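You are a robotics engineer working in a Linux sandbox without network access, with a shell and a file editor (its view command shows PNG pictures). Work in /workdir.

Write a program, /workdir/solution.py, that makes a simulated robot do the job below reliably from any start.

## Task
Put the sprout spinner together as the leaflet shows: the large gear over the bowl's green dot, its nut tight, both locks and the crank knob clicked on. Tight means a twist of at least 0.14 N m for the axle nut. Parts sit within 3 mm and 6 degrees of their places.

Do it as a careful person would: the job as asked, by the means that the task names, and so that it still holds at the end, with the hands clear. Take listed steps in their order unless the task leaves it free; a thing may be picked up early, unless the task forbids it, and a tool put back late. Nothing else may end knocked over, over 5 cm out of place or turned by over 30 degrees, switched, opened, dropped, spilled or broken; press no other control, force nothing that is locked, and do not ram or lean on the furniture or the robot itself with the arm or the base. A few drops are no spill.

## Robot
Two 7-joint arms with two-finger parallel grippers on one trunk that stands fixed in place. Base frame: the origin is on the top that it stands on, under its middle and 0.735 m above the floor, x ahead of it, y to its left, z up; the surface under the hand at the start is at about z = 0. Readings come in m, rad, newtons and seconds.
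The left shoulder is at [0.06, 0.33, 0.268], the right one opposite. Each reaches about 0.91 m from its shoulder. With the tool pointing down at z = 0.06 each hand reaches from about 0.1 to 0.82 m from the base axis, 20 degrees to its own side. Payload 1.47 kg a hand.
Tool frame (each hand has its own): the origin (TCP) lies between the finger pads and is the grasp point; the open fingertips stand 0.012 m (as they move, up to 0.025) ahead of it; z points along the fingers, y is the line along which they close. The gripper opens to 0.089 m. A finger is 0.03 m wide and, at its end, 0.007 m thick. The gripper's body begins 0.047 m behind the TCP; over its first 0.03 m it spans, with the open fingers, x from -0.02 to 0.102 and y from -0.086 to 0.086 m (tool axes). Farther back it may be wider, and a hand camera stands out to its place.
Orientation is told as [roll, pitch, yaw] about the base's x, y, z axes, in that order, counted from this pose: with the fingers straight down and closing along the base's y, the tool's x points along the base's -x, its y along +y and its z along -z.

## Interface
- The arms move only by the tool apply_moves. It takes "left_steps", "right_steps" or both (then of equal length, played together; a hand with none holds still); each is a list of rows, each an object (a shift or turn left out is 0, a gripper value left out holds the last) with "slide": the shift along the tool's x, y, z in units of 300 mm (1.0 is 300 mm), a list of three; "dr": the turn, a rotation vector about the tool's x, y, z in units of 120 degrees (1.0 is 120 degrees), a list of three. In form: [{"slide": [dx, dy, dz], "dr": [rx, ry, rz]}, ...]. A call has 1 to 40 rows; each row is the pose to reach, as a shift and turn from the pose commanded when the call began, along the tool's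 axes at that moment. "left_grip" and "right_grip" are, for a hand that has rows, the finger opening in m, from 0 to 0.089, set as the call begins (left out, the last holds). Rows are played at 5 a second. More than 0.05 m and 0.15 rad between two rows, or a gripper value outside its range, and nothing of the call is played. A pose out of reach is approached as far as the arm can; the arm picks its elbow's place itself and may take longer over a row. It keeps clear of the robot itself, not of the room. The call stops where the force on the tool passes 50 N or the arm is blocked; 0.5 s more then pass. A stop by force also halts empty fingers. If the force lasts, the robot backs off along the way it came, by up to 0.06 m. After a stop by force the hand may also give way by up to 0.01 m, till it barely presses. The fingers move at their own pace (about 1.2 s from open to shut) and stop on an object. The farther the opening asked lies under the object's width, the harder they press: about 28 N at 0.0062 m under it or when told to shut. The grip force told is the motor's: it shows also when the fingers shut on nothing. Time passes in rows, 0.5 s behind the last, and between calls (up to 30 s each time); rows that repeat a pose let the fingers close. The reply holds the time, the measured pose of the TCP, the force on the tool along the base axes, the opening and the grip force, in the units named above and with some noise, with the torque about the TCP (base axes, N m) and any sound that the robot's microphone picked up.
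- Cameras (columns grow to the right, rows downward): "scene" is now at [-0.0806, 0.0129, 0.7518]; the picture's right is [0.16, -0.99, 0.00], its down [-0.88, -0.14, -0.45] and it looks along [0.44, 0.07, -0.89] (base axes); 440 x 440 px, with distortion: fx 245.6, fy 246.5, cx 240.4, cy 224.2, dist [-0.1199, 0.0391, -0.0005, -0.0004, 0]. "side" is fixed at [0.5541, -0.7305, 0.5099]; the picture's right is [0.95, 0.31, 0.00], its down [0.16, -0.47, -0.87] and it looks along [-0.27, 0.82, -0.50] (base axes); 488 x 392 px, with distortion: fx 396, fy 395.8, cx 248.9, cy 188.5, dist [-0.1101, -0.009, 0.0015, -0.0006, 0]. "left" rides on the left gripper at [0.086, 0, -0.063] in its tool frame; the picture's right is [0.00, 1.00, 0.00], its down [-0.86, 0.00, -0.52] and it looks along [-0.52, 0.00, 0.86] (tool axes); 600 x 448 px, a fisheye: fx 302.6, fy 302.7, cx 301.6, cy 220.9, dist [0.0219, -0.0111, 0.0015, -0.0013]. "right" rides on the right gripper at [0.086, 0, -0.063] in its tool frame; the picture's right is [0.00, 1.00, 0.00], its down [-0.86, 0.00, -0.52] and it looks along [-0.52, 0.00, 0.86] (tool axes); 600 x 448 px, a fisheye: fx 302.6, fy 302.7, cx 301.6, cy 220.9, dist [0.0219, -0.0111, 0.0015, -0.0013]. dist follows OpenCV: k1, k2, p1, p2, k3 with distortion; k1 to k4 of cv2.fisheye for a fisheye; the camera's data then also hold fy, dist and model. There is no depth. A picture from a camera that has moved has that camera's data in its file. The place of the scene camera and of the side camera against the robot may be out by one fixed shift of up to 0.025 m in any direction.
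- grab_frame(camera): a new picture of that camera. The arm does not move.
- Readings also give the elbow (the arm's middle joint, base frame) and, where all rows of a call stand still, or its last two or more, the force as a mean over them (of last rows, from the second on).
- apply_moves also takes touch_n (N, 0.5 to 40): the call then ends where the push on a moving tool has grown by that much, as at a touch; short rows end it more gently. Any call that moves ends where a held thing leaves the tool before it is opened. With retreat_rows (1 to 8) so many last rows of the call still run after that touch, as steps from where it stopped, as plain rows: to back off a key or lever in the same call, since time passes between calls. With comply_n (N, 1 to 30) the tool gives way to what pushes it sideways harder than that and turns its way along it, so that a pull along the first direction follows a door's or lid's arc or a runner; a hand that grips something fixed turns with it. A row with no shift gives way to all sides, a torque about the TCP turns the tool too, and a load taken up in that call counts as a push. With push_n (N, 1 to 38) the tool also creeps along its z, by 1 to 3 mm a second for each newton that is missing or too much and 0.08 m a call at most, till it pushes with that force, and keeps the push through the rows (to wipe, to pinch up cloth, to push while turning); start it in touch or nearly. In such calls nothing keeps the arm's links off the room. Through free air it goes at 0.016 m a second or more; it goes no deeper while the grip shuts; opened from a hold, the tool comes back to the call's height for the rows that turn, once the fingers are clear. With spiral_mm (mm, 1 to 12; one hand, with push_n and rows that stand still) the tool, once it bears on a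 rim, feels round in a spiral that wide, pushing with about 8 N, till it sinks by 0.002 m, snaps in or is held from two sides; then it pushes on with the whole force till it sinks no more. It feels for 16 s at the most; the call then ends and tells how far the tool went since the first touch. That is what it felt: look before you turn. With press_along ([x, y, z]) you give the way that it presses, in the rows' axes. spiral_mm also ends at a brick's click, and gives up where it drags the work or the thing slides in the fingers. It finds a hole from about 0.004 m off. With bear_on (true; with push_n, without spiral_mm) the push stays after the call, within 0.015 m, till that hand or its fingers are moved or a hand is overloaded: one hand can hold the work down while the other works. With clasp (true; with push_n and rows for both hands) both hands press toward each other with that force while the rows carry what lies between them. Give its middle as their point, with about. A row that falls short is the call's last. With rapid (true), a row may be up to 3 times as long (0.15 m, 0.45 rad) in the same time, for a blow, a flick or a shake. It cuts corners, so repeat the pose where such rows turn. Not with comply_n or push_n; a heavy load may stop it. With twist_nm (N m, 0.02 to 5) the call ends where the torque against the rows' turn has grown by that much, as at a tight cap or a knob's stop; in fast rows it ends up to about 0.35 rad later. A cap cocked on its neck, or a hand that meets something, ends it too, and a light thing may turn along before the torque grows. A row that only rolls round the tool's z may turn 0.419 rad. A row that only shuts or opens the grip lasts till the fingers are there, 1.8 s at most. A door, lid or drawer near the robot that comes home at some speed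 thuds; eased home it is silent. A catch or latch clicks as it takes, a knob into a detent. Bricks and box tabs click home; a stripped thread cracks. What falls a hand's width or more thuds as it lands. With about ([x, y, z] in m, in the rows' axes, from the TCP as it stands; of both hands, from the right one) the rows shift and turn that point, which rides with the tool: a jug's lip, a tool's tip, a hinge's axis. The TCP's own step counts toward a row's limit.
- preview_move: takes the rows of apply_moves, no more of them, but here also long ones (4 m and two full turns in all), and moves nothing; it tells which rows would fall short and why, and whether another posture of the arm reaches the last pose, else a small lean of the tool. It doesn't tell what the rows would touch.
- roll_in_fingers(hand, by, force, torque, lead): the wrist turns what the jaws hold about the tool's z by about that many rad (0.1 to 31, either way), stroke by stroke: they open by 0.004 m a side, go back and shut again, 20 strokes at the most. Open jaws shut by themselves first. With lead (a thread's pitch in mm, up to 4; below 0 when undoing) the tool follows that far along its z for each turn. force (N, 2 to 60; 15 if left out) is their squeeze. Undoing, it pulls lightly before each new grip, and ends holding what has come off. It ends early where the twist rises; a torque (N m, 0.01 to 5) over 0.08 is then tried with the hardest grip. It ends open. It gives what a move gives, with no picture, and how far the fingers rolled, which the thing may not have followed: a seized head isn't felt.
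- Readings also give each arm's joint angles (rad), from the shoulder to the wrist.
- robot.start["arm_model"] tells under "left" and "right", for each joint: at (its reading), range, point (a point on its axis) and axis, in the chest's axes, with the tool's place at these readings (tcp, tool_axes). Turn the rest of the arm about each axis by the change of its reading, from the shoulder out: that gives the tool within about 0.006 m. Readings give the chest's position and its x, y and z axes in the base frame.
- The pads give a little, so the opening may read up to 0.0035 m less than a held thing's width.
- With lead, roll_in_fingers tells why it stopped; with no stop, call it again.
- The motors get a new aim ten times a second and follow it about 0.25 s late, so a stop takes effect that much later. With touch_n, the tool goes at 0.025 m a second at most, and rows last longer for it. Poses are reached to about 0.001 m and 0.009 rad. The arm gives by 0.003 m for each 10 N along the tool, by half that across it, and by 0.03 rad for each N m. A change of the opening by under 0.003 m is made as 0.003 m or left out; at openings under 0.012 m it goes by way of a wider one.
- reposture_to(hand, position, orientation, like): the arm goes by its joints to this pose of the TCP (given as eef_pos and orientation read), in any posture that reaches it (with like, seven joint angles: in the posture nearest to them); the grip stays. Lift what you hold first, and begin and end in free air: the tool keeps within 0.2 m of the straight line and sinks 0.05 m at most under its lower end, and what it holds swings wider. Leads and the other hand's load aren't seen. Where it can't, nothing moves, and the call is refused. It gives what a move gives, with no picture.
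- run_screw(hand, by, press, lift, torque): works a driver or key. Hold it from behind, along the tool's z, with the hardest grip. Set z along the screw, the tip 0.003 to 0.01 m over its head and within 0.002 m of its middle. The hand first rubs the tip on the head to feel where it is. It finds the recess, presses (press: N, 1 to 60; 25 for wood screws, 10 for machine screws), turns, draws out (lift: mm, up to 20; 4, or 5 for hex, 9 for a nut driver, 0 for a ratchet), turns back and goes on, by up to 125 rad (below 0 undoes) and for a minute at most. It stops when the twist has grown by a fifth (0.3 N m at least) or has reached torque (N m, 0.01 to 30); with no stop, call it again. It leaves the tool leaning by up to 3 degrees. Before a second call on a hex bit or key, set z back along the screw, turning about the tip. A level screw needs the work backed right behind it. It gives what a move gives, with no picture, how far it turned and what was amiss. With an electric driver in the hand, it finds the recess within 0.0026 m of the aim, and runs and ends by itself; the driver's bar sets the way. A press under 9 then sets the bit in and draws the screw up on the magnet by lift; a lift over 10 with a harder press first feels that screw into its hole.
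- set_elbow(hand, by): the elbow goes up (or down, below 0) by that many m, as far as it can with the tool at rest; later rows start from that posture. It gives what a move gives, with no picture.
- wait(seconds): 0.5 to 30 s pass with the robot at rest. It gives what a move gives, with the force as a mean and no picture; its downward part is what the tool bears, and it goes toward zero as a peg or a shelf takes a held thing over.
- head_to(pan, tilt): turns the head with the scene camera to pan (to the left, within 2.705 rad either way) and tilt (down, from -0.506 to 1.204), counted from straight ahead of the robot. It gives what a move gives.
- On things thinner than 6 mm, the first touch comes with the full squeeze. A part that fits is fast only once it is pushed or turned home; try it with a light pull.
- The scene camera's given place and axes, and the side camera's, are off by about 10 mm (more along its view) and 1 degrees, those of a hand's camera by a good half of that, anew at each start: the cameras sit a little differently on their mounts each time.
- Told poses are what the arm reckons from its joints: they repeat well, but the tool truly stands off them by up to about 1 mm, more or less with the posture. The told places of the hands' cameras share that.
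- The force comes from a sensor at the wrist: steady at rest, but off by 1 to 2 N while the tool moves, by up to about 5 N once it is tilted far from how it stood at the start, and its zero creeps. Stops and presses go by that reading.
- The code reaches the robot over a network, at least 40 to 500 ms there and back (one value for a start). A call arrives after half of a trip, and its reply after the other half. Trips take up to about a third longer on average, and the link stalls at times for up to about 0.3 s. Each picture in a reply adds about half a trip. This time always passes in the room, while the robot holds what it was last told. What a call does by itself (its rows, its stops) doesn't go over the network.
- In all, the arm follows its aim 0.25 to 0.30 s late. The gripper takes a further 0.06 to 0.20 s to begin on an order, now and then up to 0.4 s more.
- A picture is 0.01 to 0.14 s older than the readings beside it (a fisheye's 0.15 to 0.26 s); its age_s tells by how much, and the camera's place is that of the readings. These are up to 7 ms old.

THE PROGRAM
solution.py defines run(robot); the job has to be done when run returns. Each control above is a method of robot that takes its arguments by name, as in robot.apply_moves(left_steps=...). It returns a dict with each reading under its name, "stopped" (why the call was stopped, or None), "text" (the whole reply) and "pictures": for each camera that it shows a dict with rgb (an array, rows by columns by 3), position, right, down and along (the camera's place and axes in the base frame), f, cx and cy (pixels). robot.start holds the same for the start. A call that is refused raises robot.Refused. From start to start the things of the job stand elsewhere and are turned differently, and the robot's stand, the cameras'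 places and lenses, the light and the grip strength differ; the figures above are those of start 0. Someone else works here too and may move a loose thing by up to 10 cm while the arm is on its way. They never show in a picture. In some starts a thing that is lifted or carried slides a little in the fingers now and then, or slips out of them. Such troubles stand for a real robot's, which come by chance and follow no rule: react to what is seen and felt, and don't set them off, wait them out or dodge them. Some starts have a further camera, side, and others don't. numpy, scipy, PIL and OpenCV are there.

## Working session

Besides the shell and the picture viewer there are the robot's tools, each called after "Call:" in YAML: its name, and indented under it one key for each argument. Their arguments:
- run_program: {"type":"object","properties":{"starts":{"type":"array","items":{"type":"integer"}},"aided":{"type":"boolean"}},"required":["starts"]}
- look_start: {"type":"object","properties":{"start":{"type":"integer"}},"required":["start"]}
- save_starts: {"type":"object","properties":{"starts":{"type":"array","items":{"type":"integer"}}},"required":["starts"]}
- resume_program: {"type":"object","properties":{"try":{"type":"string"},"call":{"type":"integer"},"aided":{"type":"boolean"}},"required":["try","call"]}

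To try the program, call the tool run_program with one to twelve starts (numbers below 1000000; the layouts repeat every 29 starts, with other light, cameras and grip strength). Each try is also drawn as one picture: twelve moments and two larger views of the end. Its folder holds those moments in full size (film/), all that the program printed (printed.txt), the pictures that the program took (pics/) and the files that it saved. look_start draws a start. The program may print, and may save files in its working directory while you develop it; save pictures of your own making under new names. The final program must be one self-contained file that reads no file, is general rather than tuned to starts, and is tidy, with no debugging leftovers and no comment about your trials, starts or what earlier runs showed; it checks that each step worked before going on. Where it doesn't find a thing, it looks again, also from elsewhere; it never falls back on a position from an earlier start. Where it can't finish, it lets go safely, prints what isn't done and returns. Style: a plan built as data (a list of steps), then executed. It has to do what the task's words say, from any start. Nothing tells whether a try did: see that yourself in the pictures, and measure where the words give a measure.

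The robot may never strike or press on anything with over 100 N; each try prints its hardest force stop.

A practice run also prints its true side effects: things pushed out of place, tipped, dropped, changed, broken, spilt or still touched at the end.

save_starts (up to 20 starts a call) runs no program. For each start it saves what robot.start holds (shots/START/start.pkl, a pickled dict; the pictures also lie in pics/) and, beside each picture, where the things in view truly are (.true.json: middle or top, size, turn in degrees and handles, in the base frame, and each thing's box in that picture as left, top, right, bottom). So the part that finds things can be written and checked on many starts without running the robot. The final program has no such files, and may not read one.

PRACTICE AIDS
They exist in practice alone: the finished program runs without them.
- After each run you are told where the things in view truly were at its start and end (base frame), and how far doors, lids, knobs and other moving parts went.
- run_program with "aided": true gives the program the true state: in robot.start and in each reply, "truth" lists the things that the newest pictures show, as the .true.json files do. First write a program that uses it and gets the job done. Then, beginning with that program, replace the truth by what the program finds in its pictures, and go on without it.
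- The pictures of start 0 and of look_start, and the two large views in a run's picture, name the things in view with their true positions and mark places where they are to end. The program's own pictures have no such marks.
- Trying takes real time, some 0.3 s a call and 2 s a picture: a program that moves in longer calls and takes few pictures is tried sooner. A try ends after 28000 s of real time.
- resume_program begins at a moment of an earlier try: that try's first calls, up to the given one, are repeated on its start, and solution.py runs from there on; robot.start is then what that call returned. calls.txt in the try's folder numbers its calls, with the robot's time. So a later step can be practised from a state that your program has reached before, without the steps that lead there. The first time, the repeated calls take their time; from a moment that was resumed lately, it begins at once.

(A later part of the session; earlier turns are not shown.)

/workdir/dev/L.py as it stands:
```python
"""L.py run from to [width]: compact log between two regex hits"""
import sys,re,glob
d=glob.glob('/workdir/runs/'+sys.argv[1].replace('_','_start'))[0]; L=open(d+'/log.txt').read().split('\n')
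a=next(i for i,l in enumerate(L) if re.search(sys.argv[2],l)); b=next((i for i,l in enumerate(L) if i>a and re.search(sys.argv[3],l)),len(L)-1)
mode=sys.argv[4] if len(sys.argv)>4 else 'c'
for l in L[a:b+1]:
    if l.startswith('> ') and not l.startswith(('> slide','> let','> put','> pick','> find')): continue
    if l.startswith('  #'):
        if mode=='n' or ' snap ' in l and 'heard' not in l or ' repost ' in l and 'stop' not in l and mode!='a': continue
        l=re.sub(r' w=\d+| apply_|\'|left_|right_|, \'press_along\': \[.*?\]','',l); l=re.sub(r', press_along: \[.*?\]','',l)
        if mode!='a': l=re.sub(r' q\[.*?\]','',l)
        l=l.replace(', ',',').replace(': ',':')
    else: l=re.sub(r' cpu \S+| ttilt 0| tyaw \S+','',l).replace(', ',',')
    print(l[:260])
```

Call:
run_program:
  starts: [149,150,152,153,154,155,156,157,158,159,160,161]
  aided: true

```text
start 149: the program ran to its end; ended at 1265 s after 558 calls; force stops 0; side effects: none; picture: runs/031_start149/film.png
truly, at the start (base frame, m): spinner bowl middle [0.294, -0.213, 0.052], turned -86.0 degrees; spinner basket middle [0.22, 0.033, 0.04], turned 180.0 degrees; drive disc middle [0.215, 0.229, 0.03], turned -75.0 degrees; spinner lid middle [0.421, -0.586, 0.024], turned -62.0 degrees; small gear middle [0.444, -0.011, 0.02], turned -109.0 degrees; large gear middle [0.143, -0.463, 0.016], turned -109.0 degrees; lid lock middle [0.368, 0.032, 0.02], turned 28.0 degrees; lid lock middle [0.21, -0.589, 0.02], turned -103.0 degrees; axle nut middle [0.461, -0.328, 0.013], turned -105.0 degrees; black crank knob middle [0.344, -0.412, 0.019], turned -135.0 degrees; spinner parts board middle [0.323, 0.074, 0.005], turned -88.0 degrees; sprout spinner leaflet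 middle [0.622, -0.194, 0.133], turned -92.0 degrees; spinner parts board middle [0.324, -0.5, 0.005], turned -92.0 degrees
truly, at the end (base frame, m): spinner bowl middle [0.29, -0.213, 0.052], turned -88.0 degrees; spinner basket middle [0.29, -0.213, 0.04], turned 177.0 degrees; drive disc middle [0.291, -0.214, 0.087], turned -85.0 degrees; spinner lid middle [0.29, -0.213, 0.1], turned -88.0 degrees; small gear middle [0.291, -0.213, 0.1], turned -25.0 degrees; large gear middle [0.232, 0.015, 0.047], turned 136.0 degrees; lid lock middle [0.288, -0.121, 0.101], turned 37.0 degrees; lid lock middle [0.293, -0.305, 0.101], turned 27.0 degrees; axle nut middle [0.461, -0.328, 0.013], turned -105.0 degrees; black crank knob middle [0.344, -0.412, 0.019], turned -135.0 degrees; spinner parts board middle [0.323, 0.074, 0.005], turned -88.0 degrees; sprout spinner leaflet middle [0.622, -0.194, 0.133], turned -92.0 degrees; spinner parts board middle [0.324, -0.5, 0.005], turned -92.0 degrees
large gear onto the axle: the large gear is lost: it is not where it was seen
large gear onto the axle: the large gear is lost: it is not where it was seen
large gear onto the axle: the large gear is lost: it is not where it was seen
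large gear onto the axle: the large gear is lost: it is not where it was seen
large gear onto the axle: the large gear is lost: it is not where it was seen
large gear onto the axle: the large gear is lost: it is not where it was seen
large gear onto the axle: the large gear is lost: it is not where it was seen
large gear onto the axle: the large gear is lost: it is not where it was seen
large gear onto the axle: the large gear is lost: it is not where it was seen
large gear onto the axle: the large gear is lost: it is not where it was seen
Not done: large gear onto the axle; screw the nut tight; click the knob onto the crank pin; take the hands clear

start 150: the program ran to its end; ended at 932 s after 568 calls; force stops 0; side effects: none; picture: runs/031_start150/film.png
truly, at the start (base frame, m): spinner bowl middle [0.341, -0.171, 0.052], turned -86.0 degrees; spinner basket middle [0.451, 0.204, 0.04], turned -58.0 degrees; drive disc middle [0.201, 0.233, 0.033], turned -108.0 degrees; spinner lid middle [0.4, -0.5, 0.024], turned -90.0 degrees; small gear middle [0.442, 0.022, 0.02], turned -107.0 degrees; large gear middle [0.161, -0.433, 0.016], turned 152.0 degrees; lid lock middle [0.156, -0.006, 0.01], turned 154.0 degrees; lid lock middle [0.249, -0.699, 0.01], turned -16.0 degrees; axle nut middle [0.442, -0.321, 0.013], turned 69.0 degrees; black crank knob middle [0.318, -0.35, 0.01], turned 167.0 degrees; spinner parts board middle [0.338, 0.116, 0.005], turned -92.0 degrees; sprout spinner leaflet middle [0.617, -0.187, 0.133], turned -91.0 degrees
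truly, at the end (base frame, m): spinner bowl middle [0.341, -0.172, 0.052], turned -86.0 degrees; spinner basket middle [0.341, -0.171, 0.04], turned -139.0 degrees; drive disc middle [0.34, -0.172, 0.087], turned -66.0 degrees; spinner lid middle [0.341, -0.172, 0.1], turned -86.0 degrees; small gear middle [0.34, -0.172, 0.1], turned 179.0 degrees; large gear middle [0.372, -0.538, 0.047], turned -90.0 degrees; lid lock middle [0.348, -0.263, 0.101], turned 147.0 degrees; lid lock middle [0.334, -0.08, 0.101], turned 14.0 degrees; axle nut middle [0.442, -0.321, 0.013], turned 69.0 degrees; black crank knob middle [0.318, -0.35, 0.01], turned 167.0 degrees; sprout spinner leaflet middle [0.617, -0.187, 0.133], turned -91.0 degrees; spinner parts board middle [0.338, 0.116, 0.005], turned -92.0 degrees; spinner parts board middle [0.34, -0.52, 0.005], turned -90.0 degrees
large gear onto the axle: the large gear is lost: it is not where it was seen
large gear onto the axle: the large gear is lost: it is not where it was seen
large gear onto the axle: the large gear is lost: it is not where it was seen
large gear onto the axle: the large gear is lost: it is not where it was seen
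large gear onto the axle: the large gear is lost: it is not where it was seen
large gear onto the axle: the large gear is lost: it is not where it was seen
large gear onto the axle: the large gear is lost: it is not where it was seen
large gear onto the axle: the large gear is lost: it is not where it was seen
large gear onto the axle: the large gear is lost: it is not where it was seen
large gear onto the axle: the large gear is lost: it is not where it was seen
Not done: large gear onto the axle; screw the nut tight; click the knob onto the crank pin; take the hands clear

start 152: the program ran to its end; ended at 1002 s after 440 calls; force stops 0; side effects: none; picture: runs/031_start152/film.png
truly, at the start (base frame, m): spinner bowl middle [0.346, -0.099, 0.052], turned -75.0 degrees; spinner basket middle [0.164, 0.156, 0.037], turned 6.0 degrees; drive disc middle [0.451, 0.232, 0.033], turned -12.0 degrees; spinner lid middle [0.45, -0.429, 0.024], turned 8.0 degrees; small gear middle [0.373, 0.056, 0.015], turned 57.0 degrees; large gear middle [0.154, -0.562, 0.018], turned 31.0 degrees; lid lock middle [0.222, 0.257, 0.02], turned 178.0 degrees; lid lock middle [0.224, -0.41, 0.02], turned 174.0 degrees; axle nut middle [0.415, -0.261, 0.013], turned 135.0 degrees; black crank knob middle [0.157, -0.241, 0.01], turned -85.0 degrees; spinner parts board middle [0.34, 0.2, 0.005], turned -90.0 degrees; sprout spinner leaflet middle [0.622, -0.081, 0.133], turned -93.0 degrees; spinner parts board middle [0.304, -0.45, 0.005], turned -81.0 degrees
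truly, at the end (base frame, m): spinner bowl middle [0.347, -0.098, 0.052], turned -75.0 degrees; spinner basket middle [0.346, -0.098, 0.04], turned 51.0 degrees; drive disc middle [0.347, -0.098, 0.087], turned -39.0 degrees; spinner lid middle [0.346, -0.098, 0.1], turned -75.0 degrees; small gear middle [0.346, -0.098, 0.1], turned -98.0 degrees; large gear middle [0.3, -0.11, 0.101], turned -40.0 degrees; lid lock middle [0.323, -0.009, 0.101], turned 173.0 degrees; lid lock middle [0.37, -0.187, 0.101], turned -100.0 degrees; axle nut middle [0.3, -0.11, 0.118], turned -177.0 degrees; black crank knob middle [0.32, -0.127, 0.12], turned -56.0 degrees; spinner parts board middle [0.34, 0.2, 0.005], turned -90.0 degrees
The spinner is put together.

start 153: the program ran to its end; ended at 989 s after 549 calls; force stops 0; side effects: none; picture: runs/031_start153/film.png
truly, at the start (base frame, m): spinner bowl middle [0.323, -0.214, 0.052], turned -74.0 degrees; spinner basket middle [0.264, 0.006, 0.04], turned 165.0 degrees; drive disc middle [0.387, 0.193, 0.033], turned -166.0 degrees; spinner lid middle [0.438, -0.591, 0.024], turned -35.0 degrees; small gear middle [0.271, 0.185, 0.02], turned 125.0 degrees; large gear middle [0.112, -0.468, 0.016], turned -78.0 degrees; lid lock middle [0.238, 0.264, 0.01], turned 135.0 degrees; lid lock middle [0.337, -0.43, 0.02], turned 89.0 degrees; axle nut middle [0.169, -0.534, 0.023], turned 155.0 degrees; black crank knob middle [0.286, -0.455, 0.019], turned -96.0 degrees; spinner parts board middle [0.323, 0.081, 0.005], turned -90.0 degrees; sprout spinner leaflet middle [0.614, -0.22, 0.133], turned -91.0 degrees
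truly, at the end (base frame, m): spinner bowl middle [0.323, -0.215, 0.052], turned -73.0 degrees; spinner basket middle [0.323, -0.215, 0.04], turned 47.0 degrees; drive disc middle [0.323, -0.215, 0.087], turned 165.0 degrees; spinner lid middle [0.323, -0.215, 0.1], turned -73.0 degrees; small gear middle [0.323, -0.215, 0.1], turned 49.0 degrees; large gear middle [0.336, -0.528, 0.047], turned 89.0 degrees; lid lock middle [0.295, -0.127, 0.101], turned 104.0 degrees; lid lock middle [0.35, -0.303, 0.101], turned 99.0 degrees; axle nut middle [0.169, -0.534, 0.023], turned 155.0 degrees; black crank knob middle [0.286, -0.455, 0.019], turned -96.0 degrees; sprout spinner leaflet middle [0.614, -0.22, 0.133], turned -91.0 degrees; spinner parts board middle [0.323, 0.081, 0.005], turned -90.0 degrees; spinner parts board middle [0.311, -0.559, 0.005], turned -82.0 degrees
large gear onto the axle: the large gear is lost: it is not where it was seen
large gear onto the axle: the large gear is lost: it is not where it was seen
large gear onto the axle: the large gear is lost: it is not where it was seen
large gear onto the axle: the large gear is lost: it is not where it was seen
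large gear onto the axle: the large gear is lost: it is not where it was seen
large gear onto the axle: the large gear is lost: it is not where it was seen
large gear onto the axle: the large gear is lost: it is not where it was seen
large gear onto the axle: the large gear is lost: it is not where it was seen
large gear onto the axle: the large gear is lost: it is not where it was seen
large gear onto the axle: the large gear is lost: it is not where it was seen
Not done: large gear onto the axle; screw the nut tight; click the knob onto the crank pin; take the hands clear

start 154: the program ran to its end; ended at 1004 s after 538 calls; force stops 0; side effects: none; picture: runs/031_start154/film.png
truly, at the start (base frame, m): spinner bowl middle [0.293, -0.228, 0.052], turned -94.0 degrees; spinner basket middle [0.297, 0.004, 0.04], turned -55.0 degrees; drive disc middle [0.457, 0.2, 0.033], turned -167.0 degrees; spinner lid middle [0.4, -0.5, 0.024], turned -90.0 degrees; small gear middle [0.157, 0.028, 0.01], turned -23.0 degrees; large gear middle [0.177, -0.398, 0.018], turned -162.0 degrees; lid lock middle [0.222, 0.252, 0.01], turned -117.0 degrees; lid lock middle [0.32, -0.644, 0.02], turned -70.0 degrees; axle nut middle [0.162, -0.496, 0.013], turned -17.0 degrees; black crank knob middle [0.227, -0.632, 0.019], turned 109.0 degrees; spinner parts board middle [0.34, 0.1, 0.005], turned -90.0 degrees; napkin middle [0.282, -0.794, 0.022], its own corners [[0.389, -0.796, 0.006], [0.292, -0.758, 0.001], [0.171, -0.768, 0.001], [0.261, -0.852, 0.001]], 16% lying open; sprout spinner leaflet middle [0.623, -0.218, 0.133], turned -90.0 degrees; spinner parts board middle [0.34, -0.52, 0.005], turned -90.0 degrees
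truly, at the end (base frame, m): spinner bowl middle [0.293, -0.228, 0.052], turned -94.0 degrees; spinner basket middle [0.293, -0.228, 0.04], turned -92.0 degrees; drive disc middle [0.293, -0.228, 0.087], turned 101.0 degrees; spinner lid middle [0.293, -0.228, 0.1], turned -94.0 degrees; small gear middle [0.294, -0.228, 0.1], turned -79.0 degrees; large gear middle [0.406, -0.5, 0.047], turned 46.0 degrees; lid lock middle [0.3, -0.136, 0.101], turned -85.0 degrees; lid lock middle [0.287, -0.32, 0.101], turned -49.0 degrees; axle nut middle [0.162, -0.496, 0.013], turned -17.0 degrees; black crank knob middle [0.227, -0.632, 0.019], turned 109.0 degrees; sprout spinner leaflet middle [0.623, -0.218, 0.133], turned -90.0 degrees; spinner parts board middle [0.34, 0.1, 0.005], turned -90.0 degrees; spinner parts board middle [0.34, -0.52, 0.005], turned -90.0 degrees
large gear onto the axle: the large gear is lost: it is not where it was seen
large gear onto the axle: the large gear is lost: it is not where it was seen
large gear onto the axle: the large gear is lost: it is not where it was seen
large gear onto the axle: the large gear is lost: it is not where it was seen
large gear onto the axle: the large gear is lost: it is not where it was seen
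large gear onto the axle: the large gear is lost: it is not where it was seen
large gear onto the axle: the large gear is lost: it is not where it was seen
large gear onto the axle: the large gear is lost: it is not where it was seen
large gear onto the axle: the large gear is lost: it is not where it was seen
large gear onto the axle: the large gear is lost: it is not where it was seen
Not done: large gear onto the axle; screw the nut tight; click the knob onto the crank pin; take the hands clear

start 155: the program did not end by itself; ended at 710 s after 378 calls; force stops 0; side effects: none; picture: runs/031_start155/film.png
truly, at the start (base frame, m): spinner bowl middle [0.293, -0.086, 0.052], turned -81.0 degrees; spinner basket middle [0.231, 0.174, 0.04], turned 10.0 degrees; drive disc middle [0.494, 0.206, 0.031], turned 22.0 degrees; spinner lid middle [0.403, -0.391, 0.024], turned -85.0 degrees; small gear middle [0.185, 0.346, 0.01], turned -20.0 degrees; large gear middle [0.158, -0.481, 0.017], turned 104.0 degrees; lid lock middle [0.277, 0.374, 0.01], turned 73.0 degrees; lid lock middle [0.222, -0.248, 0.01], turned -44.0 degrees; axle nut middle [0.158, -0.264, 0.013], turned -38.0 degrees; black crank knob middle [0.424, -0.188, 0.01], turned -134.0 degrees; spinner parts board middle [0.329, 0.2, 0.005], turned -88.0 degrees; sprout spinner leaflet middle [0.633, -0.145, 0.133], turned -90.0 degrees
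truly, at the end (base frame, m): spinner bowl middle [0.291, -0.086, 0.052], turned -81.0 degrees; spinner basket middle [0.29, -0.087, 0.04], turned -44.0 degrees; drive disc middle [0.291, -0.087, 0.087], turned -21.0 degrees; spinner lid middle [0.291, -0.087, 0.1], turned -81.0 degrees; small gear middle [0.291, -0.087, 0.1], turned 166.0 degrees; large gear middle [0.395, -0.519, 0.047], turned -134.0 degrees; lid lock middle [0.277, 0.005, 0.101], turned 26.0 degrees; lid lock middle [0.304, -0.177, 0.101], turned 8.0 degrees; axle nut middle [0.158, -0.264, 0.013], turned -38.0 degrees; black crank knob middle [0.424, -0.188, 0.01], turned -134.0 degrees; spinner parts board middle [0.33, -0.44, 0.005], turned -91.0 degrees; napkin middle [0.282, -0.694, 0.022], its own corners [[0.389, -0.696, 0.006], [0.292, -0.658, 0.001], [0.171, -0.668, 0.001], [0.261, -0.752, 0.001]], 16% lying open
large gear onto the axle: the large gear is lost: it is not where it was seen
large gear onto the axle: the large gear is lost: it is not where it was seen
large gear onto the axle: the large gear is lost: it is not where it was seen
large gear onto the axle: the large gear is lost: it is not where it was seen

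start 156: the program ran to its end; ended at 1172 s after 582 calls; force stops 0; side effects: none; picture: runs/031_start156/film.png
truly, at the start (base frame, m): spinner bowl middle [0.348, 0.083, 0.052], turned -98.0 degrees; spinner basket middle [0.206, 0.47, 0.04], turned 61.0 degrees; drive disc middle [0.499, 0.496, 0.032], turned -100.0 degrees; spinner lid middle [0.381, -0.166, 0.024], turned -90.0 degrees; small gear middle [0.468, 0.264, 0.015], turned 148.0 degrees; large gear middle [0.139, -0.108, 0.016], turned -88.0 degrees; lid lock middle [0.198, 0.234, 0.01], turned 105.0 degrees; lid lock middle [0.203, -0.27, 0.02], turned 111.0 degrees; axle nut middle [0.38, -0.377, 0.013], turned 84.0 degrees; black crank knob middle [0.123, -0.169, 0.01], turned 122.0 degrees; sprout spinner leaflet middle [0.628, 0.066, 0.133], turned -90.0 degrees; spinner parts board middle [0.344, 0.408, 0.005], turned -88.0 degrees; spinner parts board middle [0.321, -0.186, 0.005], turned -90.0 degrees
truly, at the end (base frame, m): spinner bowl middle [0.352, 0.072, 0.052], turned -101.0 degrees; spinner basket middle [0.353, 0.073, 0.04], turned -70.0 degrees; drive disc middle [0.353, 0.073, 0.087], turned -162.0 degrees; spinner lid middle [0.353, 0.072, 0.1], turned -101.0 degrees; small gear middle [0.353, 0.073, 0.1], turned -167.0 degrees; large gear middle [0.258, -0.144, 0.047], turned 46.0 degrees; lid lock middle [0.37, 0.163, 0.101], turned 65.0 degrees; lid lock middle [0.335, -0.018, 0.101], turned 109.0 degrees; axle nut middle [0.38, -0.377, 0.013], turned 84.0 degrees; black crank knob middle [0.123, -0.17, 0.009], turned 122.0 degrees; sprout spinner leaflet middle [0.628, 0.066, 0.133], turned -90.0 degrees; spinner parts board middle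 [0.321, -0.186, 0.005], turned -90.0 degrees; spinner parts board middle [0.344, 0.408, 0.005], turned -88.0 degrees
lid on, its axle over the green dot: the fingers did not shut on the lid as they should
large gear onto the axle: the large gear is lost: it is not where it was seen
large gear onto the axle: the large gear is lost: it is not where it was seen
large gear onto the axle: the large gear is lost: it is not where it was seen
large gear onto the axle: the large gear is lost: it is not where it was seen
large gear onto the axle: the large gear is lost: it is not where it was seen
large gear onto the axle: the large gear is lost: it is not where it was seen
large gear onto the axle: the large gear is lost: it is not where it was seen
large gear onto the axle: the large gear is lost: it is not where it was seen
large gear onto the axle: the large gear is lost: it is not where it was seen
large gear onto the axle: the large gear is lost: it is not where it was seen
Not done: large gear onto the axle; screw the nut tight; click the knob onto the crank pin; take the hands clear

start 157: the program ran to its end; ended at 1199 s after 651 calls; force stops 0; side effects: none; picture: runs/031_start157/film.png
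truly, at the start (base frame, m): spinner bowl middle [0.291, 0.311, 0.052], turned -90.0 degrees; spinner basket middle [0.186, 0.525, 0.04], turned -147.0 degrees; drive disc middle [0.437, 0.724, 0.033], turned 1.0 degrees; spinner lid middle [0.4, 0.0, 0.024], turned -90.0 degrees; small gear middle [0.181, 0.665, 0.02], turned 135.0 degrees; large gear middle [0.448, 0.154, 0.011], turned 4.0 degrees; lid lock middle [0.321, 0.552, 0.02], turned -31.0 degrees; lid lock middle [0.227, -0.165, 0.009], turned -179.0 degrees; axle nut middle [0.159, 0.09, 0.013], turned 7.0 degrees; black crank knob middle [0.355, -0.138, 0.019], turned 96.0 degrees; spinner parts board middle [0.34, -0.02, 0.005], turned -90.0 degrees; spinner parts board middle [0.31, 0.597, 0.005], turned -81.0 degrees; sprout spinner leaflet middle [0.618, 0.314, 0.133], turned -91.0 degrees
truly, at the end (base frame, m): spinner bowl middle [0.291, 0.312, 0.052], turned -90.0 degrees; spinner basket middle [0.29, 0.312, 0.04], turned 167.0 degrees; drive disc middle [0.29, 0.312, 0.087], turned -43.0 degrees; spinner lid middle [0.29, 0.312, 0.1], turned -90.0 degrees; small gear middle [0.29, 0.312, 0.1], turned 76.0 degrees; large gear middle [0.337, 0.063, 0.047], turned -44.0 degrees; lid lock middle [0.291, 0.22, 0.101], turned -158.0 degrees; lid lock middle [0.29, 0.404, 0.101], turned 161.0 degrees; axle nut middle [0.159, 0.09, 0.013], turned 7.0 degrees; black crank knob middle [0.355, -0.138, 0.02], turned 96.0 degrees; spinner parts board middle [0.31, 0.597, 0.005], turned -81.0 degrees; sprout spinner leaflet middle [0.618, 0.314, 0.133], turned -91.0 degrees; spinner parts board middle [0.34, -0.02, 0.005], turned -90.0 degrees; napkin middle [0.281, -0.294, 0.022], its own corners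 [[0.389, -0.296, 0.006], [0.291, -0.258, 0.001], [0.171, -0.268, 0.001], [0.261, -0.352, 0.001]], 16% lying open
basket onto the centre pin: the basket slipped out of the fingers
drive disc onto the basket: the drive disc slipped out of the fingers
click the second lock on: the lock slipped out of the fingers
large gear onto the axle: the large gear is lost: it is not where it was seen
large gear onto the axle: the large gear is lost: it is not where it was seen
large gear onto the axle: the large gear is lost: it is not where it was seen
large gear onto the axle: the large gear is lost: it is not where it was seen
large gear onto the axle: the large gear is lost: it is not where it was seen
large gear onto the axle: the large gear is lost: it is not where it was seen
large gear onto the axle: the large gear is lost: it is not where it was seen
large gear onto the axle: the large gear is lost: it is not where it was seen
large gear onto the axle: the large gear is lost: it is not where it was seen
large gear onto the axle: the large gear is lost: it is not where it was seen
Not done: large gear onto the axle; screw the nut tight; click the knob onto the crank pin; take the hands clear

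start 158: the program ran to its end; ended at 1206 s after 482 calls; force stops 0; side effects: none; picture: runs/031_start158/film.png
truly, at the start (base frame, m): spinner bowl middle [0.328, -0.111, 0.052], turned -91.0 degrees; spinner basket middle [0.147, 0.143, 0.036], turned -63.0 degrees; drive disc middle [0.477, 0.218, 0.033], turned 53.0 degrees; spinner lid middle [0.369, -0.34, 0.024], turned 175.0 degrees; small gear middle [0.31, 0.033, 0.01], turned -17.0 degrees; large gear middle [0.326, -0.581, 0.016], turned 166.0 degrees; lid lock middle [0.216, 0.316, 0.02], turned 45.0 degrees; lid lock middle [0.17, -0.238, 0.01], turned 83.0 degrees; axle nut middle [0.221, -0.278, 0.023], turned 126.0 degrees; black crank knob middle [0.44, -0.46, 0.019], turned 61.0 degrees; sprout spinner leaflet middle [0.62, -0.125, 0.133], turned -87.0 degrees; spinner parts board middle [0.335, 0.183, 0.005], turned -93.0 degrees; spinner parts board middle [0.313, -0.413, 0.005], turned -96.0 degrees
truly, at the end (base frame, m): spinner bowl middle [0.319, -0.113, 0.052], turned -88.0 degrees; spinner basket middle [0.319, -0.113, 0.04], turned 44.0 degrees; drive disc middle [0.319, -0.114, 0.087], turned 88.0 degrees; spinner lid middle [0.319, -0.113, 0.1], turned -88.0 degrees; small gear middle [0.319, -0.114, 0.1], turned -39.0 degrees; large gear middle [0.271, -0.115, 0.101], turned 115.0 degrees; lid lock middle [0.316, -0.021, 0.101], turned 8.0 degrees; lid lock middle [0.322, -0.204, 0.101], turned 30.0 degrees; axle nut middle [0.271, -0.115, 0.118], turned 124.0 degrees; black crank knob middle [0.26, -0.091, 0.12], turned 89.0 degrees; spinner parts board middle [0.335, 0.183, 0.005], turned -93.0 degrees
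large gear onto the axle: the large gear is lost: it is not where it was seen
large gear onto the axle: the large gear is lost: it is not where it was seen
The spinner is put together.

start 159: the program ran to its end; ended at 2166 s after 1571 calls; force stops 0; side effects: none; picture: runs/031_start159/film.png
truly, at the start (base frame, m): spinner bowl middle [0.283, -0.2, 0.052], turned -97.0 degrees; spinner basket middle [0.25, 0.038, 0.04], turned -98.0 degrees; drive disc middle [0.462, 0.156, 0.033], turned -88.0 degrees; spinner lid middle [0.415, -0.606, 0.024], turned 110.0 degrees; small gear middle [0.414, -0.051, 0.02], turned 140.0 degrees; large gear middle [0.132, -0.575, 0.016], turned 72.0 degrees; lid lock middle [0.299, 0.209, 0.02], turned -177.0 degrees; lid lock middle [0.208, -0.391, 0.02], turned 178.0 degrees; axle nut middle [0.376, -0.349, 0.013], turned -144.0 degrees; black crank knob middle [0.133, -0.5, 0.01], turned 85.0 degrees; napkin middle [0.282, -0.794, 0.022], its own corners [[0.389, -0.796, 0.006], [0.292, -0.758, 0.001], [0.171, -0.768, 0.001], [0.261, -0.852, 0.001]], 16% lying open; spinner parts board middle [0.322, 0.089, 0.005], turned -98.0 degrees; spinner parts board middle [0.312, -0.517, 0.005], turned -90.0 degrees
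truly, at the end (base frame, m): spinner bowl middle [0.2, -0.199, 0.052], turned -98.0 degrees; spinner basket middle [0.2, -0.199, 0.04], turned 60.0 degrees; drive disc middle [0.2, -0.199, 0.087], turned -39.0 degrees; spinner lid middle [0.2, -0.199, 0.1], turned -98.0 degrees; small gear middle [0.2, -0.199, 0.1], turned 88.0 degrees; large gear middle [0.331, -0.595, 0.047], turned -90.0 degrees; lid lock middle [0.213, -0.108, 0.101], turned 180.0 degrees; lid lock middle [0.187, -0.29, 0.101], turned -138.0 degrees; axle nut middle [0.376, -0.349, 0.013], turned -144.0 degrees; black crank knob middle [0.133, -0.5, 0.01], turned 85.0 degrees; sprout spinner leaflet middle [0.61, -0.231, 0.133], turned -90.0 degrees; spinner parts board middle [0.322, 0.089, 0.005], turned -98.0 degrees; spinner parts board middle [0.312, -0.517, 0.005], turned -90.0 degrees
calibrate the hand cameras: the bowl is lost: the left camera does not show it where it was
find the bowl and its green dot: maximum recursion depth exceeded
CRASH Traceback (most recent call last):
    yield from chunks
    yield buf + _floatstr(value)
                ~~~~~~~~~^^^^^^^
RecursionError: maximum recursion depth exceeded

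large gear onto the axle: the large gear is lost: it is not where it was seen
large gear onto the axle: the large gear is lost: it is not where it was seen
large gear onto the axle: the large gear is lost: it is not where it was seen
large gear onto the axle: the large gear is lost: it is not where it was seen
large gear onto the axle: the large gear is lost: it is not where it was seen
large gear onto the axle: the large gear is lost: it is not where it was seen
large gear onto the axle: the large gear is lost: it is not where it was seen
large gear onto the axle: the large gear is lost: it is not where it was seen
large gear onto the axle: the large gear is lost: it is not where it was seen
large gear onto the axle: the large gear is lost: it is not where it was seen
Not done: large gear onto the axle; screw the nut tight; click the knob onto the crank pin; take the hands clear

start 160: the program ran to its end; ended at 1012 s after 566 calls; force stops 0; side effects: none; picture: runs/031_start160/film.png
truly, at the start (base frame, m): spinner bowl middle [0.285, -0.092, 0.052], turned -93.0 degrees; spinner basket middle [0.174, 0.146, 0.039], turned -82.0 degrees; drive disc middle [0.391, 0.306, 0.033], turned -166.0 degrees; spinner lid middle [0.368, -0.364, 0.024], turned -6.0 degrees; small gear middle [0.426, 0.049, 0.02], turned -148.0 degrees; large gear middle [0.164, -0.435, 0.017], turned -78.0 degrees; lid lock middle [0.343, 0.098, 0.02], turned -53.0 degrees; lid lock middle [0.226, -0.557, 0.02], turned 46.0 degrees; axle nut middle [0.361, -0.561, 0.023], turned 128.0 degrees; black crank knob middle [0.184, -0.236, 0.01], turned 166.0 degrees; sprout spinner leaflet middle [0.606, -0.075, 0.133], turned -91.0 degrees; spinner parts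 board middle [0.336, 0.183, 0.005], turned -92.0 degrees; spinner parts board middle [0.336, -0.448, 0.005], turned -89.0 degrees
truly, at the end (base frame, m): spinner bowl middle [0.285, -0.092, 0.052], turned -93.0 degrees; spinner basket middle [0.285, -0.092, 0.04], turned -2.0 degrees; drive disc middle [0.284, -0.091, 0.087], turned -178.0 degrees; spinner lid middle [0.284, -0.092, 0.1], turned -93.0 degrees; small gear middle [0.284, -0.091, 0.1], turned -54.0 degrees; large gear middle [0.433, -0.419, 0.047], turned 45.0 degrees; lid lock middle [0.28, -0.184, 0.101], turned -37.0 degrees; lid lock middle [0.289, 0.0, 0.101], turned 147.0 degrees; axle nut middle [0.361, -0.561, 0.023], turned 128.0 degrees; black crank knob middle [0.184, -0.236, 0.01], turned 166.0 degrees; spinner parts board middle [0.336, 0.183, 0.005], turned -92.0 degrees; sprout spinner leaflet middle [0.606, -0.075, 0.133], turned -91.0 degrees; spinner parts board middle [0.336, -0.448, 0.005], turned -89.0 degrees
large gear onto the axle: the large gear is lost: it is not where it was seen
large gear onto the axle: the large gear is lost: it is not where it was seen
large gear onto the axle: the large gear is lost: it is not where it was seen
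large gear onto the axle: the large gear is lost: it is not where it was seen
large gear onto the axle: the large gear is lost: it is not where it was seen
large gear onto the axle: the large gear is lost: it is not where it was seen
large gear onto the axle: the large gear is lost: it is not where it was seen
large gear onto the axle: the large gear is lost: it is not where it was seen
large gear onto the axle: the large gear is lost: it is not where it was seen
large gear onto the axle: the large gear is lost: it is not where it was seen
Not done: large gear onto the axle; screw the nut tight; click the knob onto the crank pin; take the hands clear

start 161: the program ran to its end; ended at 1446 s after 579 calls; force stops 0; side effects: none; picture: runs/031_start161/film.png
truly, at the start (base frame, m): spinner bowl middle [0.331, 0.006, 0.052], turned -93.0 degrees; spinner basket middle [0.19, 0.235, 0.04], turned -85.0 degrees; drive disc middle [0.26, 0.407, 0.033], turned -6.0 degrees; spinner lid middle [0.363, -0.279, 0.024], turned -85.0 degrees; small gear middle [0.187, 0.079, 0.01], turned -174.0 degrees; large gear middle [0.129, -0.205, 0.018], turned 86.0 degrees; lid lock middle [0.403, 0.171, 0.009], turned -5.0 degrees; lid lock middle [0.194, -0.354, 0.02], turned 129.0 degrees; axle nut middle [0.365, -0.489, 0.013], turned 109.0 degrees; black crank knob middle [0.228, -0.433, 0.02], turned -56.0 degrees; spinner parts board middle [0.334, 0.332, 0.005], turned -93.0 degrees; sprout spinner leaflet middle [0.601, -0.047, 0.133], turned -93.0 degrees; spinner parts board middle [0.305, -0.305, 0.005], turned -85.0 degrees
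truly, at the end (base frame, m): spinner bowl middle [0.33, 0.006, 0.052], turned -92.0 degrees; spinner basket middle [0.33, 0.006, 0.04], turned -104.0 degrees; drive disc middle [0.33, 0.006, 0.087], turned -89.0 degrees; spinner lid middle [0.33, 0.006, 0.1], turned -92.0 degrees; small gear middle [0.33, 0.006, 0.1], turned 31.0 degrees; large gear middle [0.282, 0.007, 0.101], turned -33.0 degrees; lid lock middle [0.327, -0.086, 0.101], turned -131.0 degrees; lid lock middle [0.333, 0.098, 0.101], turned -138.0 degrees; axle nut middle [0.282, 0.007, 0.118], turned 86.0 degrees; black crank knob middle [0.304, -0.007, 0.12], turned -47.0 degrees; sprout spinner leaflet middle [0.601, -0.047, 0.133], turned -93.0 degrees; spinner parts board middle [0.334, 0.332, 0.005], turned -93.0 degrees; spinner parts board middle [0.305, -0.305, 0.005], turned -85.0 degrees
calibrate the hand cameras: the bowl is not in sight
large gear onto the axle: the large gear slipped out of the fingers
The spinner is put together.
```

```bash
cd /workdir; tail -5 runs/031_start155/printed.txt | cut -c1-300; tail -6 runs/031_start155/log.txt | cut -c1-300; echo; grep -n -E "STEP|PRINT" runs/031_start159/log.txt | head -12 | cut -c1-200; grep -n -m14 -A0 "reposi\|repost" runs/031_start159/log.txt | tail -1 | cut -c1-100; python dev/L.py 031_159 "STEP 2" "PRINT find" a | head -24 | cut -c1-260
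```

```text
large gear onto the axle: the large gear is lost: it is not where it was seen
large gear onto the axle: the large gear is lost: it is not where it was seen
large gear onto the axle: the large gear is lost: it is not where it was seen
large gear onto the axle: the large gear is lost: it is not where it was seen
  #374 snap right photograph_table
  #375 t=707.9 w=1093 repost {'hand': 'right'} p[230.6, -335.5, 341.7] F[0.6, 1.0, -0.3] M[-0.12, 0.05, 0.09] gap 86.4 q[-0.34, -0.64, 0.0, 2.27, 0.2, 2.01, -2.75]
  #376 snap right photograph_table
  #377 t=710.0 w=1099 repost {'hand': 'right'} p[206.7, -523.4, 343.7] F[-0.8, 0.8, -0.3] M[-0.11, -0.16, -0.07] gap 86.4 q[-1.22, -0.73, -0.05, 2.35, 0.34, 1.67, -1.95]
  #378 snap right photograph_table
> chart_table

1:=== STEP 0 look over the table call 0 t=0
28:=== STEP 1 calibrate the hand cameras call 13 t=18
46:PRINT calibrate the hand cameras: the bowl is lost: the left camera does not show it where it was
121:=== STEP 2 find the bowl and its green dot call 69 t=118
1110:PRINT find the bowl and its green dot: maximum recursion depth exceeded
1194:=== STEP 3 basket onto the centre pin call 1065 t=1183
1256:=== STEP 4 drive disc onto the basket call 1105 t=1267
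1312:=== STEP 5 lid on, its axle over the green dot call 1139 t=1335
1369:=== STEP 6 click the first lock on call 1174 t=1406
1433:=== STEP 7 click the second lock on call 1212 t=1488
1481:=== STEP 8 slide the spinner out if it stands too close for turning the nut call 1240 t=1550
1482:=== STEP 9 small gear onto the shaft call 1240 t=1550
42:  #25 t=50.4 w=100 repost {'hand': 'left'} p[322.4, -191.7, 155.3] F[-0.2, 0.0, 0.0] M[0.0, -0.02
=== STEP 2 find the bowl and its green dot call 69 t=118
  #70 t=129.5 repost {hand:right} p[239.4,-214.3,141.4] F[0.3,0.0,0.4] M[-0.01,0.02,0.02] gap 88.8 q[0.27,-0.4,-0.02,2.7,0.3,1.31,-2.68]
< best_nearby q 0.69 bowl mid[199.7,-199.0,42.8] tilt 0.0 yaw 81.5 ERR[-0.3,0.0,-0.5]
  #72 t=131.3 repost {hand:right} p[240.4,-215.3,179.8] F[0.1,-0.1,-0.4] M[0.02,0.05,0.0] gap 88.8 q[0.24,-0.48,0.0,2.64,0.3,1.45,-2.66]
  #73 t=134.6 repost {hand:right} p[193.1,-157.0,140.5] F[-0.1,-0.1,0.0] M[0.02,-0.02,0.01] gap 88.8 q[1.05,-0.62,0.02,2.83,-0.17,1.15,-0.58]
< best_nearby q 0.59 bowl mid[199.8,-199.1,42.8] tilt 0.0 yaw 81.4 ERR[-0.2,-0.1,-0.5]
< locate bowl mid[199.8,-199.1,42.8] tilt 0.0 yaw 81.4 ERR[-0.2,-0.1,-0.5]
  #75 t=137.3 repost {hand:right} p[219.8,-107.9,225.4] F[0.1,-0.1,0.4] M[0.03,0.04,0.01] gap 88.8 q[1.13,-0.77,0.04,2.72,-0.29,1.16,-0.52]
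  #76 t=141.2 repost {hand:right} p[169.3,-145.6,464.3] F[0.7,-0.1,0.1] M[0.0,0.08,0.06] gap 88.8 q[0.42,-1.02,0.12,2.15,-2.78,-1.17,0.82]
  #77 t=143.2 repost {hand:right} p[146.7,32.4,566.8] F[0.6,-0.8,-0.3] M[0.04,-0.02,0.14] gap 88.8 q[0.77,-0.98,0.37,2.24,-2.88,-0.23,1.62]
  #78 t=144.7 repost {hand:right} p[150.6,32.8,536.8] F[0.5,-0.4,-0.2] M[0.01,-0.02,0.09] gap 88.8 q[0.39,-1.19,0.57,2.28,-2.61,-0.3,1.84]
  #79 t=146.2 repost {hand:right} p[162.7,5.5,550.9] F[0.2,-0.4,-0.6] M[0.05,-0.05,0.07] gap 88.8 q[0.13,-1.38,0.45,2.35,-2.12,-0.48,1.55]
  #80 t=148.1 repost {hand:right} p[198.2,-28.4,553.5] F[0.4,-0.5,-0.3] M[0.02,-0.04,0.09] gap 88.8 q[0.02,-1.35,0.35,2.35,-2.1,-0.59,1.58]
  #81 t=150.1 repost {hand:right} p[221.8,-35.3,554.3] F[0.3,-0.2,-0.3] M[0.02,-0.03,0.05] gap 88.8 q[-0.12,-1.34,0.31,2.39,-1.92,-0.69,1.43]
  #82 t=151.2 repost {hand:right} p[243.0,-42.2,544.4] F[0.3,-0.4,-0.4] M[0.04,-0.04,0.07] gap 88.8 q[-0.14,-1.29,0.31,2.4,-1.92,-0.69,1.42]
  #83 t=152.2 repost {hand:right} p[251.2,-39.2,533.8] F[0.2,-0.5,-0.2] M[0.03,-0.03,0.06] gap 88.8 q[-0.13,-1.27,0.34,2.39,-1.95,-0.66,1.43]
  #84 t=153.3 repost {hand:right} p[249.0,-33.8,528.9] F[-0.1,-0.1,-0.3] M[0.03,-0.02,0.01] gap 88.8 q[-0.15,-1.28,0.36,2.38,-1.96,-0.68,1.45]
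  #85 t=154.3 repost {hand:right} p[245.8,-34.1,534.9] F[0.4,-0.2,-0.3] M[0.03,-0.03,0.04] gap 88.8 q[-0.15,-1.29,0.35,2.38,-1.96,-0.68,1.45]
  #86 t=155.3 repost {hand:right} p[245.9,-36.8,538.8] F[0.5,-0.6,-0.4] M[0.03,-0.04,0.1] gap 88.8 q[-0.15,-1.29,0.34,2.37,-1.96,-0.68,1.45]
  #87 t=156.4 repost {hand:right} p[247.1,-37.3,538.9] F[0.5,-0.7,0.0] M[0.01,0.0,0.11] gap 88.8 q[-0.12,-1.28,0.34,2.38,-1.97,-0.65,1.46]
  #88 t=157.4 repost {hand:right} p[247.1,-36.0,535.5] F[0.1,-0.7,-0.2] M[0.01,-0.03,0.09] gap 88.8 q[-0.13,-1.28,0.35,2.38,-1.97,-0.65,1.46]
  #89 t=158.5 repost {hand:right} p[246.0,-35.3,535.0] F[0.1,-0.5,-0.3] M[0.03,-0.03,0.06] gap 88.8 q[-0.13,-1.29,0.35,2.38,-1.97,-0.66,1.47]
  #90 t=159.5 repost {hand:right} p[245.5,-35.1,535.7] F[0.4,-0.4,-0.3] M[0.03,-0.03,0.07] gap 88.8 q[-0.13,-1.29,0.35,2.37,-1.98,-0.66,1.48]
  #91 t=160.6 repost {hand:right} p[244.7,-35.8,538.3] F[0.3,-0.6,-0.3] M[0.04,-0.02,0.1] gap 88.8 q[-0.15,-1.29,0.35,2.37,-1.96,-0.68,1.47]Traceback (most recent call last):
  File "/workdir/dev/L.py", line 14, in <module>
    print(l[:260])
    ~~~~~^^^^^^^^^
BrokenPipeError: [Errno 32] Broken pipe
```

```bash
cd /workdir/dev; for n in 152 158 161; do echo "== $n"; python L.py 031_$n "STEP 10" "STEP 12" c | grep -E "< (locate|next_move|slide_on|inspect)|PRINT|STEP" | cut -c1-210; done; python L.py 031_161 "STEP 0" "STEP 2" c | cut -c1-200 | head -40
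```

```text
== 152
=== STEP 10 capsize call 258 t=480
< locate large gear mid[154.8,-561.7,13.3] tilt 11.6 yaw 30.6 ERR[0.1,0.2,-1.2] ttilt 11
< next_move right a52 u-14 d2.0 t41 SEAT
=== STEP 11 large gear onto the axle call 288 t=543
< locate large gear mid[409.0,-559.7,14.0] tilt 180.0 yaw 0.0 ERR[-0.0,-1.7,-3.5] ttilt 180
< next_move right a180 u0 d5.0 t0 RELAY169 [0.24,0.121,0.026]
< locate large gear mid[240.6,119.0,18.3] tilt 167.9 yaw -112.1 ERR[-0.2,-0.3,-1.1] ttilt 168
< next_move left a135 u11 d3.5 t34 RELAY72 [0.385,0.135,0.045]
< locate large gear mid[406.1,155.9,17.0] tilt 0.0 yaw 6.3 ERR[-0.9,-1.1,-0.5]
< next_move left a0 u0 d1.0 t0 SEAT
< slide_on True short -1.0 off [0.1,0.2]
< inspect large gear mid[300.5,-110.2,97.0] tilt 0.0 yaw -40.8 ERR[0.5,0.8,-0.5]
=== STEP 12 screw the nut tight call 367 t=712
== 158
=== STEP 10 capsize call 255 t=540
< locate large gear mid[325.7,-580.4,11.4] tilt 8.8 yaw 166.2 ERR[-0.4,0.0,-1.1] ttilt 9
< next_move right a-37 u13 d1.0 t29 SEAT
=== STEP 11 large gear onto the axle call 282 t=606
< locate TROUBLE the large gear is lost: it is not where it was seen
PRINT large gear onto the axle: the large gear is lost: it is not where it was seen
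< locate TROUBLE the large gear is lost: it is not where it was seen
PRINT large gear onto the axle: the large gear is lost: it is not where it was seen
< locate large gear mid[348.9,-455.3,18.0] tilt 167.9 yaw 72.0 ERR[-0.2,0.9,-1.4] ttilt 168
< next_move right a135 u11 d3.5 t34 RELAY72 [0.307,-0.49,0.045]
< locate large gear mid[337.0,-490.9,17.0] tilt 0.0 yaw -13.6 ERR[0.0,0.1,-0.5]
< next_move right a0 u-0 d2.0 t0 SEAT
< slide_on True short -0.6 off [0.2,0.7]
< inspect large gear mid[274.2,-108.5,97.0] tilt 0.0 yaw 121.2 ERR[-0.8,-0.5,-0.5]
=== STEP 12 screw the nut tight call 392 t=842
== 161
=== STEP 10 capsize call 316 t=674
< locate large gear mid[130.0,-204.9,13.1] tilt 11.4 yaw 85.5 ERR[0.3,0.0,-1.5] ttilt 11
< next_move right a-37 u13 d1.0 t30 SEAT
=== STEP 11 large gear onto the axle call 342 t=737
< locate large gear mid[242.8,-253.8,18.8] tilt 166.6 yaw 131.7 ERR[0.3,-1.4,-0.6] ttilt 168
< next_move right a135 u10 d5.0 t32 RELAY72 [0.37,-0.237,0.045]
< locate large gear mid[369.2,-265.0,17.0] tilt 0.0 yaw -40.2 ERR[0.2,0.0,-0.5]
< next_move left a-0 u0 d1.0 t0 SEAT
PRINT large gear onto the axle: the large gear slipped out of the fingers
< locate large gear mid[393.9,-112.2,9.3] tilt 168.5 yaw -42.4 ERR[0.4,0.3,-0.1] ttilt 168
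< next_move left a-173 u-8 d4.5 t5 RELAY169 [0.38,-0.221,0.026]
< locate large gear mid[382.2,-219.3,19.3] tilt 168.5 yaw -49.6 ERR[0.7,0.2,-0.1] ttilt 168
< next_move right a135 u9 d5.5 t34 RELAY72 [0.38,-0.227,0.045]
< locate large gear mid[381.2,-257.0,17.0] tilt 0.0 yaw -47.2 ERR[0.2,0.0,-0.5]
< next_move right a0 u-0 d2.0 t0 SEAT
< slide_on True short -1.3 off [0.5,0.3]
< inspect large gear mid[282.7,8.4,97.0] tilt 0.0 yaw -33.6 ERR[-0.3,1.4,-0.5]
=== STEP 12 screw the nut tight call 474 t=1049
=== STEP 0 look over the table call 0 t=0
  #1 t=1.3 {steps:1,grip:0.0888} p[403.7,227.1,284.9] F[-0.1,-0.1,0.1] M[0.01,-0.01,0.0] gap 88.8
  #2 t=2.5 {steps:1,grip:0.0888} p[376.3,-108.8,317.0] F[0.1,0.0,0.0] M[-0.01,0.01,0.0] gap 88.8
< chart_table 
     basket mid[191.1,241.1,40.0] tilt 0.0 yaw -48.9 ERR[1.1,6.1,-0.0]
     lid mid[360.8,-279.3,24.5] tilt 0.0 yaw -84.1 ERR[-2.2,-0.3,0.5]
     large gear mid[131.4,-206.0,19.3] tilt 168.5 yaw -173.8 ERR[3.1,-1.0,-2.1] ttilt 11
     drive disc mid[256.6,414.7,20.0] tilt 0.0 yaw -26.5 ERR[-3.4,7.7,-0.0]
     small gear mid[183.4,77.5,9.5] tilt 0.0 yaw 4.5 ERR[-3.6,-1.5,-0.5]
     lock mid[190.5,-356.1,20.0] tilt 0.0 yaw 2.0 ERR[-3.5,-2.1,0.0]
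     lock mid[404.8,179.8,9.0] tilt 90.0 yaw -96.2 ERR[1.8,8.8,-0.0] ttilt 87
     nut mid[362.5,-488.3,13.0] tilt 0.0 yaw -3.7 ERR[-2.5,0.7,-0.0] ttilt 180
     knob mid[224.7,-435.3,19.5] tilt 90.0 yaw -146.8 ERR[-3.3,-2.3,-0.5] ttilt 90
=== STEP 1 calibrate the hand cameras call 12 t=16
< chart_table 
     basket mid[191.1,241.1,40.0] tilt 0.0 yaw -48.9 ERR[1.1,6.1,-0.0]
     lid mid[360.8,-279.3,24.5] tilt 0.0 yaw -84.1 ERR[-2.2,-0.3,0.5]
     large gear mid[131.4,-206.0,19.3] tilt 168.5 yaw -173.8 ERR[3.1,-1.0,-2.1] ttilt 11
     drive disc mid[256.6,414.7,20.0] tilt 0.0 yaw -26.5 ERR[-3.4,7.7,-0.0]
     small gear mid[183.4,77.5,9.5] tilt 0.0 yaw 4.5 ERR[-3.6,-1.5,-0.5]
     lock mid[190.5,-356.1,20.0] tilt 0.0 yaw 2.0 ERR[-3.5,-2.1,0.0]
     lock mid[404.8,179.8,9.0] tilt 90.0 yaw -96.2 ERR[1.8,8.8,-0.0] ttilt 87
     nut mid[362.5,-488.3,13.0] tilt 0.0 yaw -3.7 ERR[-2.5,0.7,-0.0] ttilt 180
     knob mid[224.7,-435.3,19.5] tilt 90.0 yaw -146.8 ERR[-3.3,-2.3,-0.5] ttilt 90
< calibrate_cameras TROUBLE the bowl is not in sight
PRINT calibrate the hand cameras: the bowl is not in sight
< chart_table 
     basket mid[191.1,241.1,40.0] tilt 0.0 yaw -48.9 ERR[1.1,6.1,-0.0]
     lid mid[360.8,-279.3,24.5] tilt 0.0 yaw -84.1 ERR[-2.2,-0.3,0.5]
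     large gear mid[131.4,-206.0,19.3] tilt 168.5 yaw -173.8 ERR[3.1,-1.0,-2.1] ttilt 11
     drive disc mid[256.6,414.7,20.0] tilt 0.0 yaw -26.5 ERR[-3.4,7.7,-0.0]
     small gear mid[183.4,77.5,9.5] tilt 0.0 yaw 4.5 ERR[-3.6,-1.5,-0.5]
     lock mid[190.5,-356.1,20.0] tilt 0.0 yaw 2.0 ERR[-3.5,-2.1,0.0]
     lock mid[404.8,179.8,9.0] tilt 90.0 yaw -96.2 ERR[1.8,8.8,-0.0] ttilt 87
     nut mid[362.5,-488.3,13.0] tilt 0.0 yaw -3.7 ERR[-2.5,0.7,-0.0] ttilt 180
     knob mid[224.7,-435.3,19.5] tilt 90.0 yaw -146.8 ERR[-3.3,-2.3,-0.5] ttilt 90
     bowl mid[332.9,12.3,42.7] tilt 0.0 yaw 87.8 ERR[1.9,6.3,-0.5]
< calibrate [-1.1,-8.0,-1.3,-9.6,14.9,9.2]
< calibrate [-0.1,1.8,6.3,2.9,2.2,4.7]
< chart_table 
```

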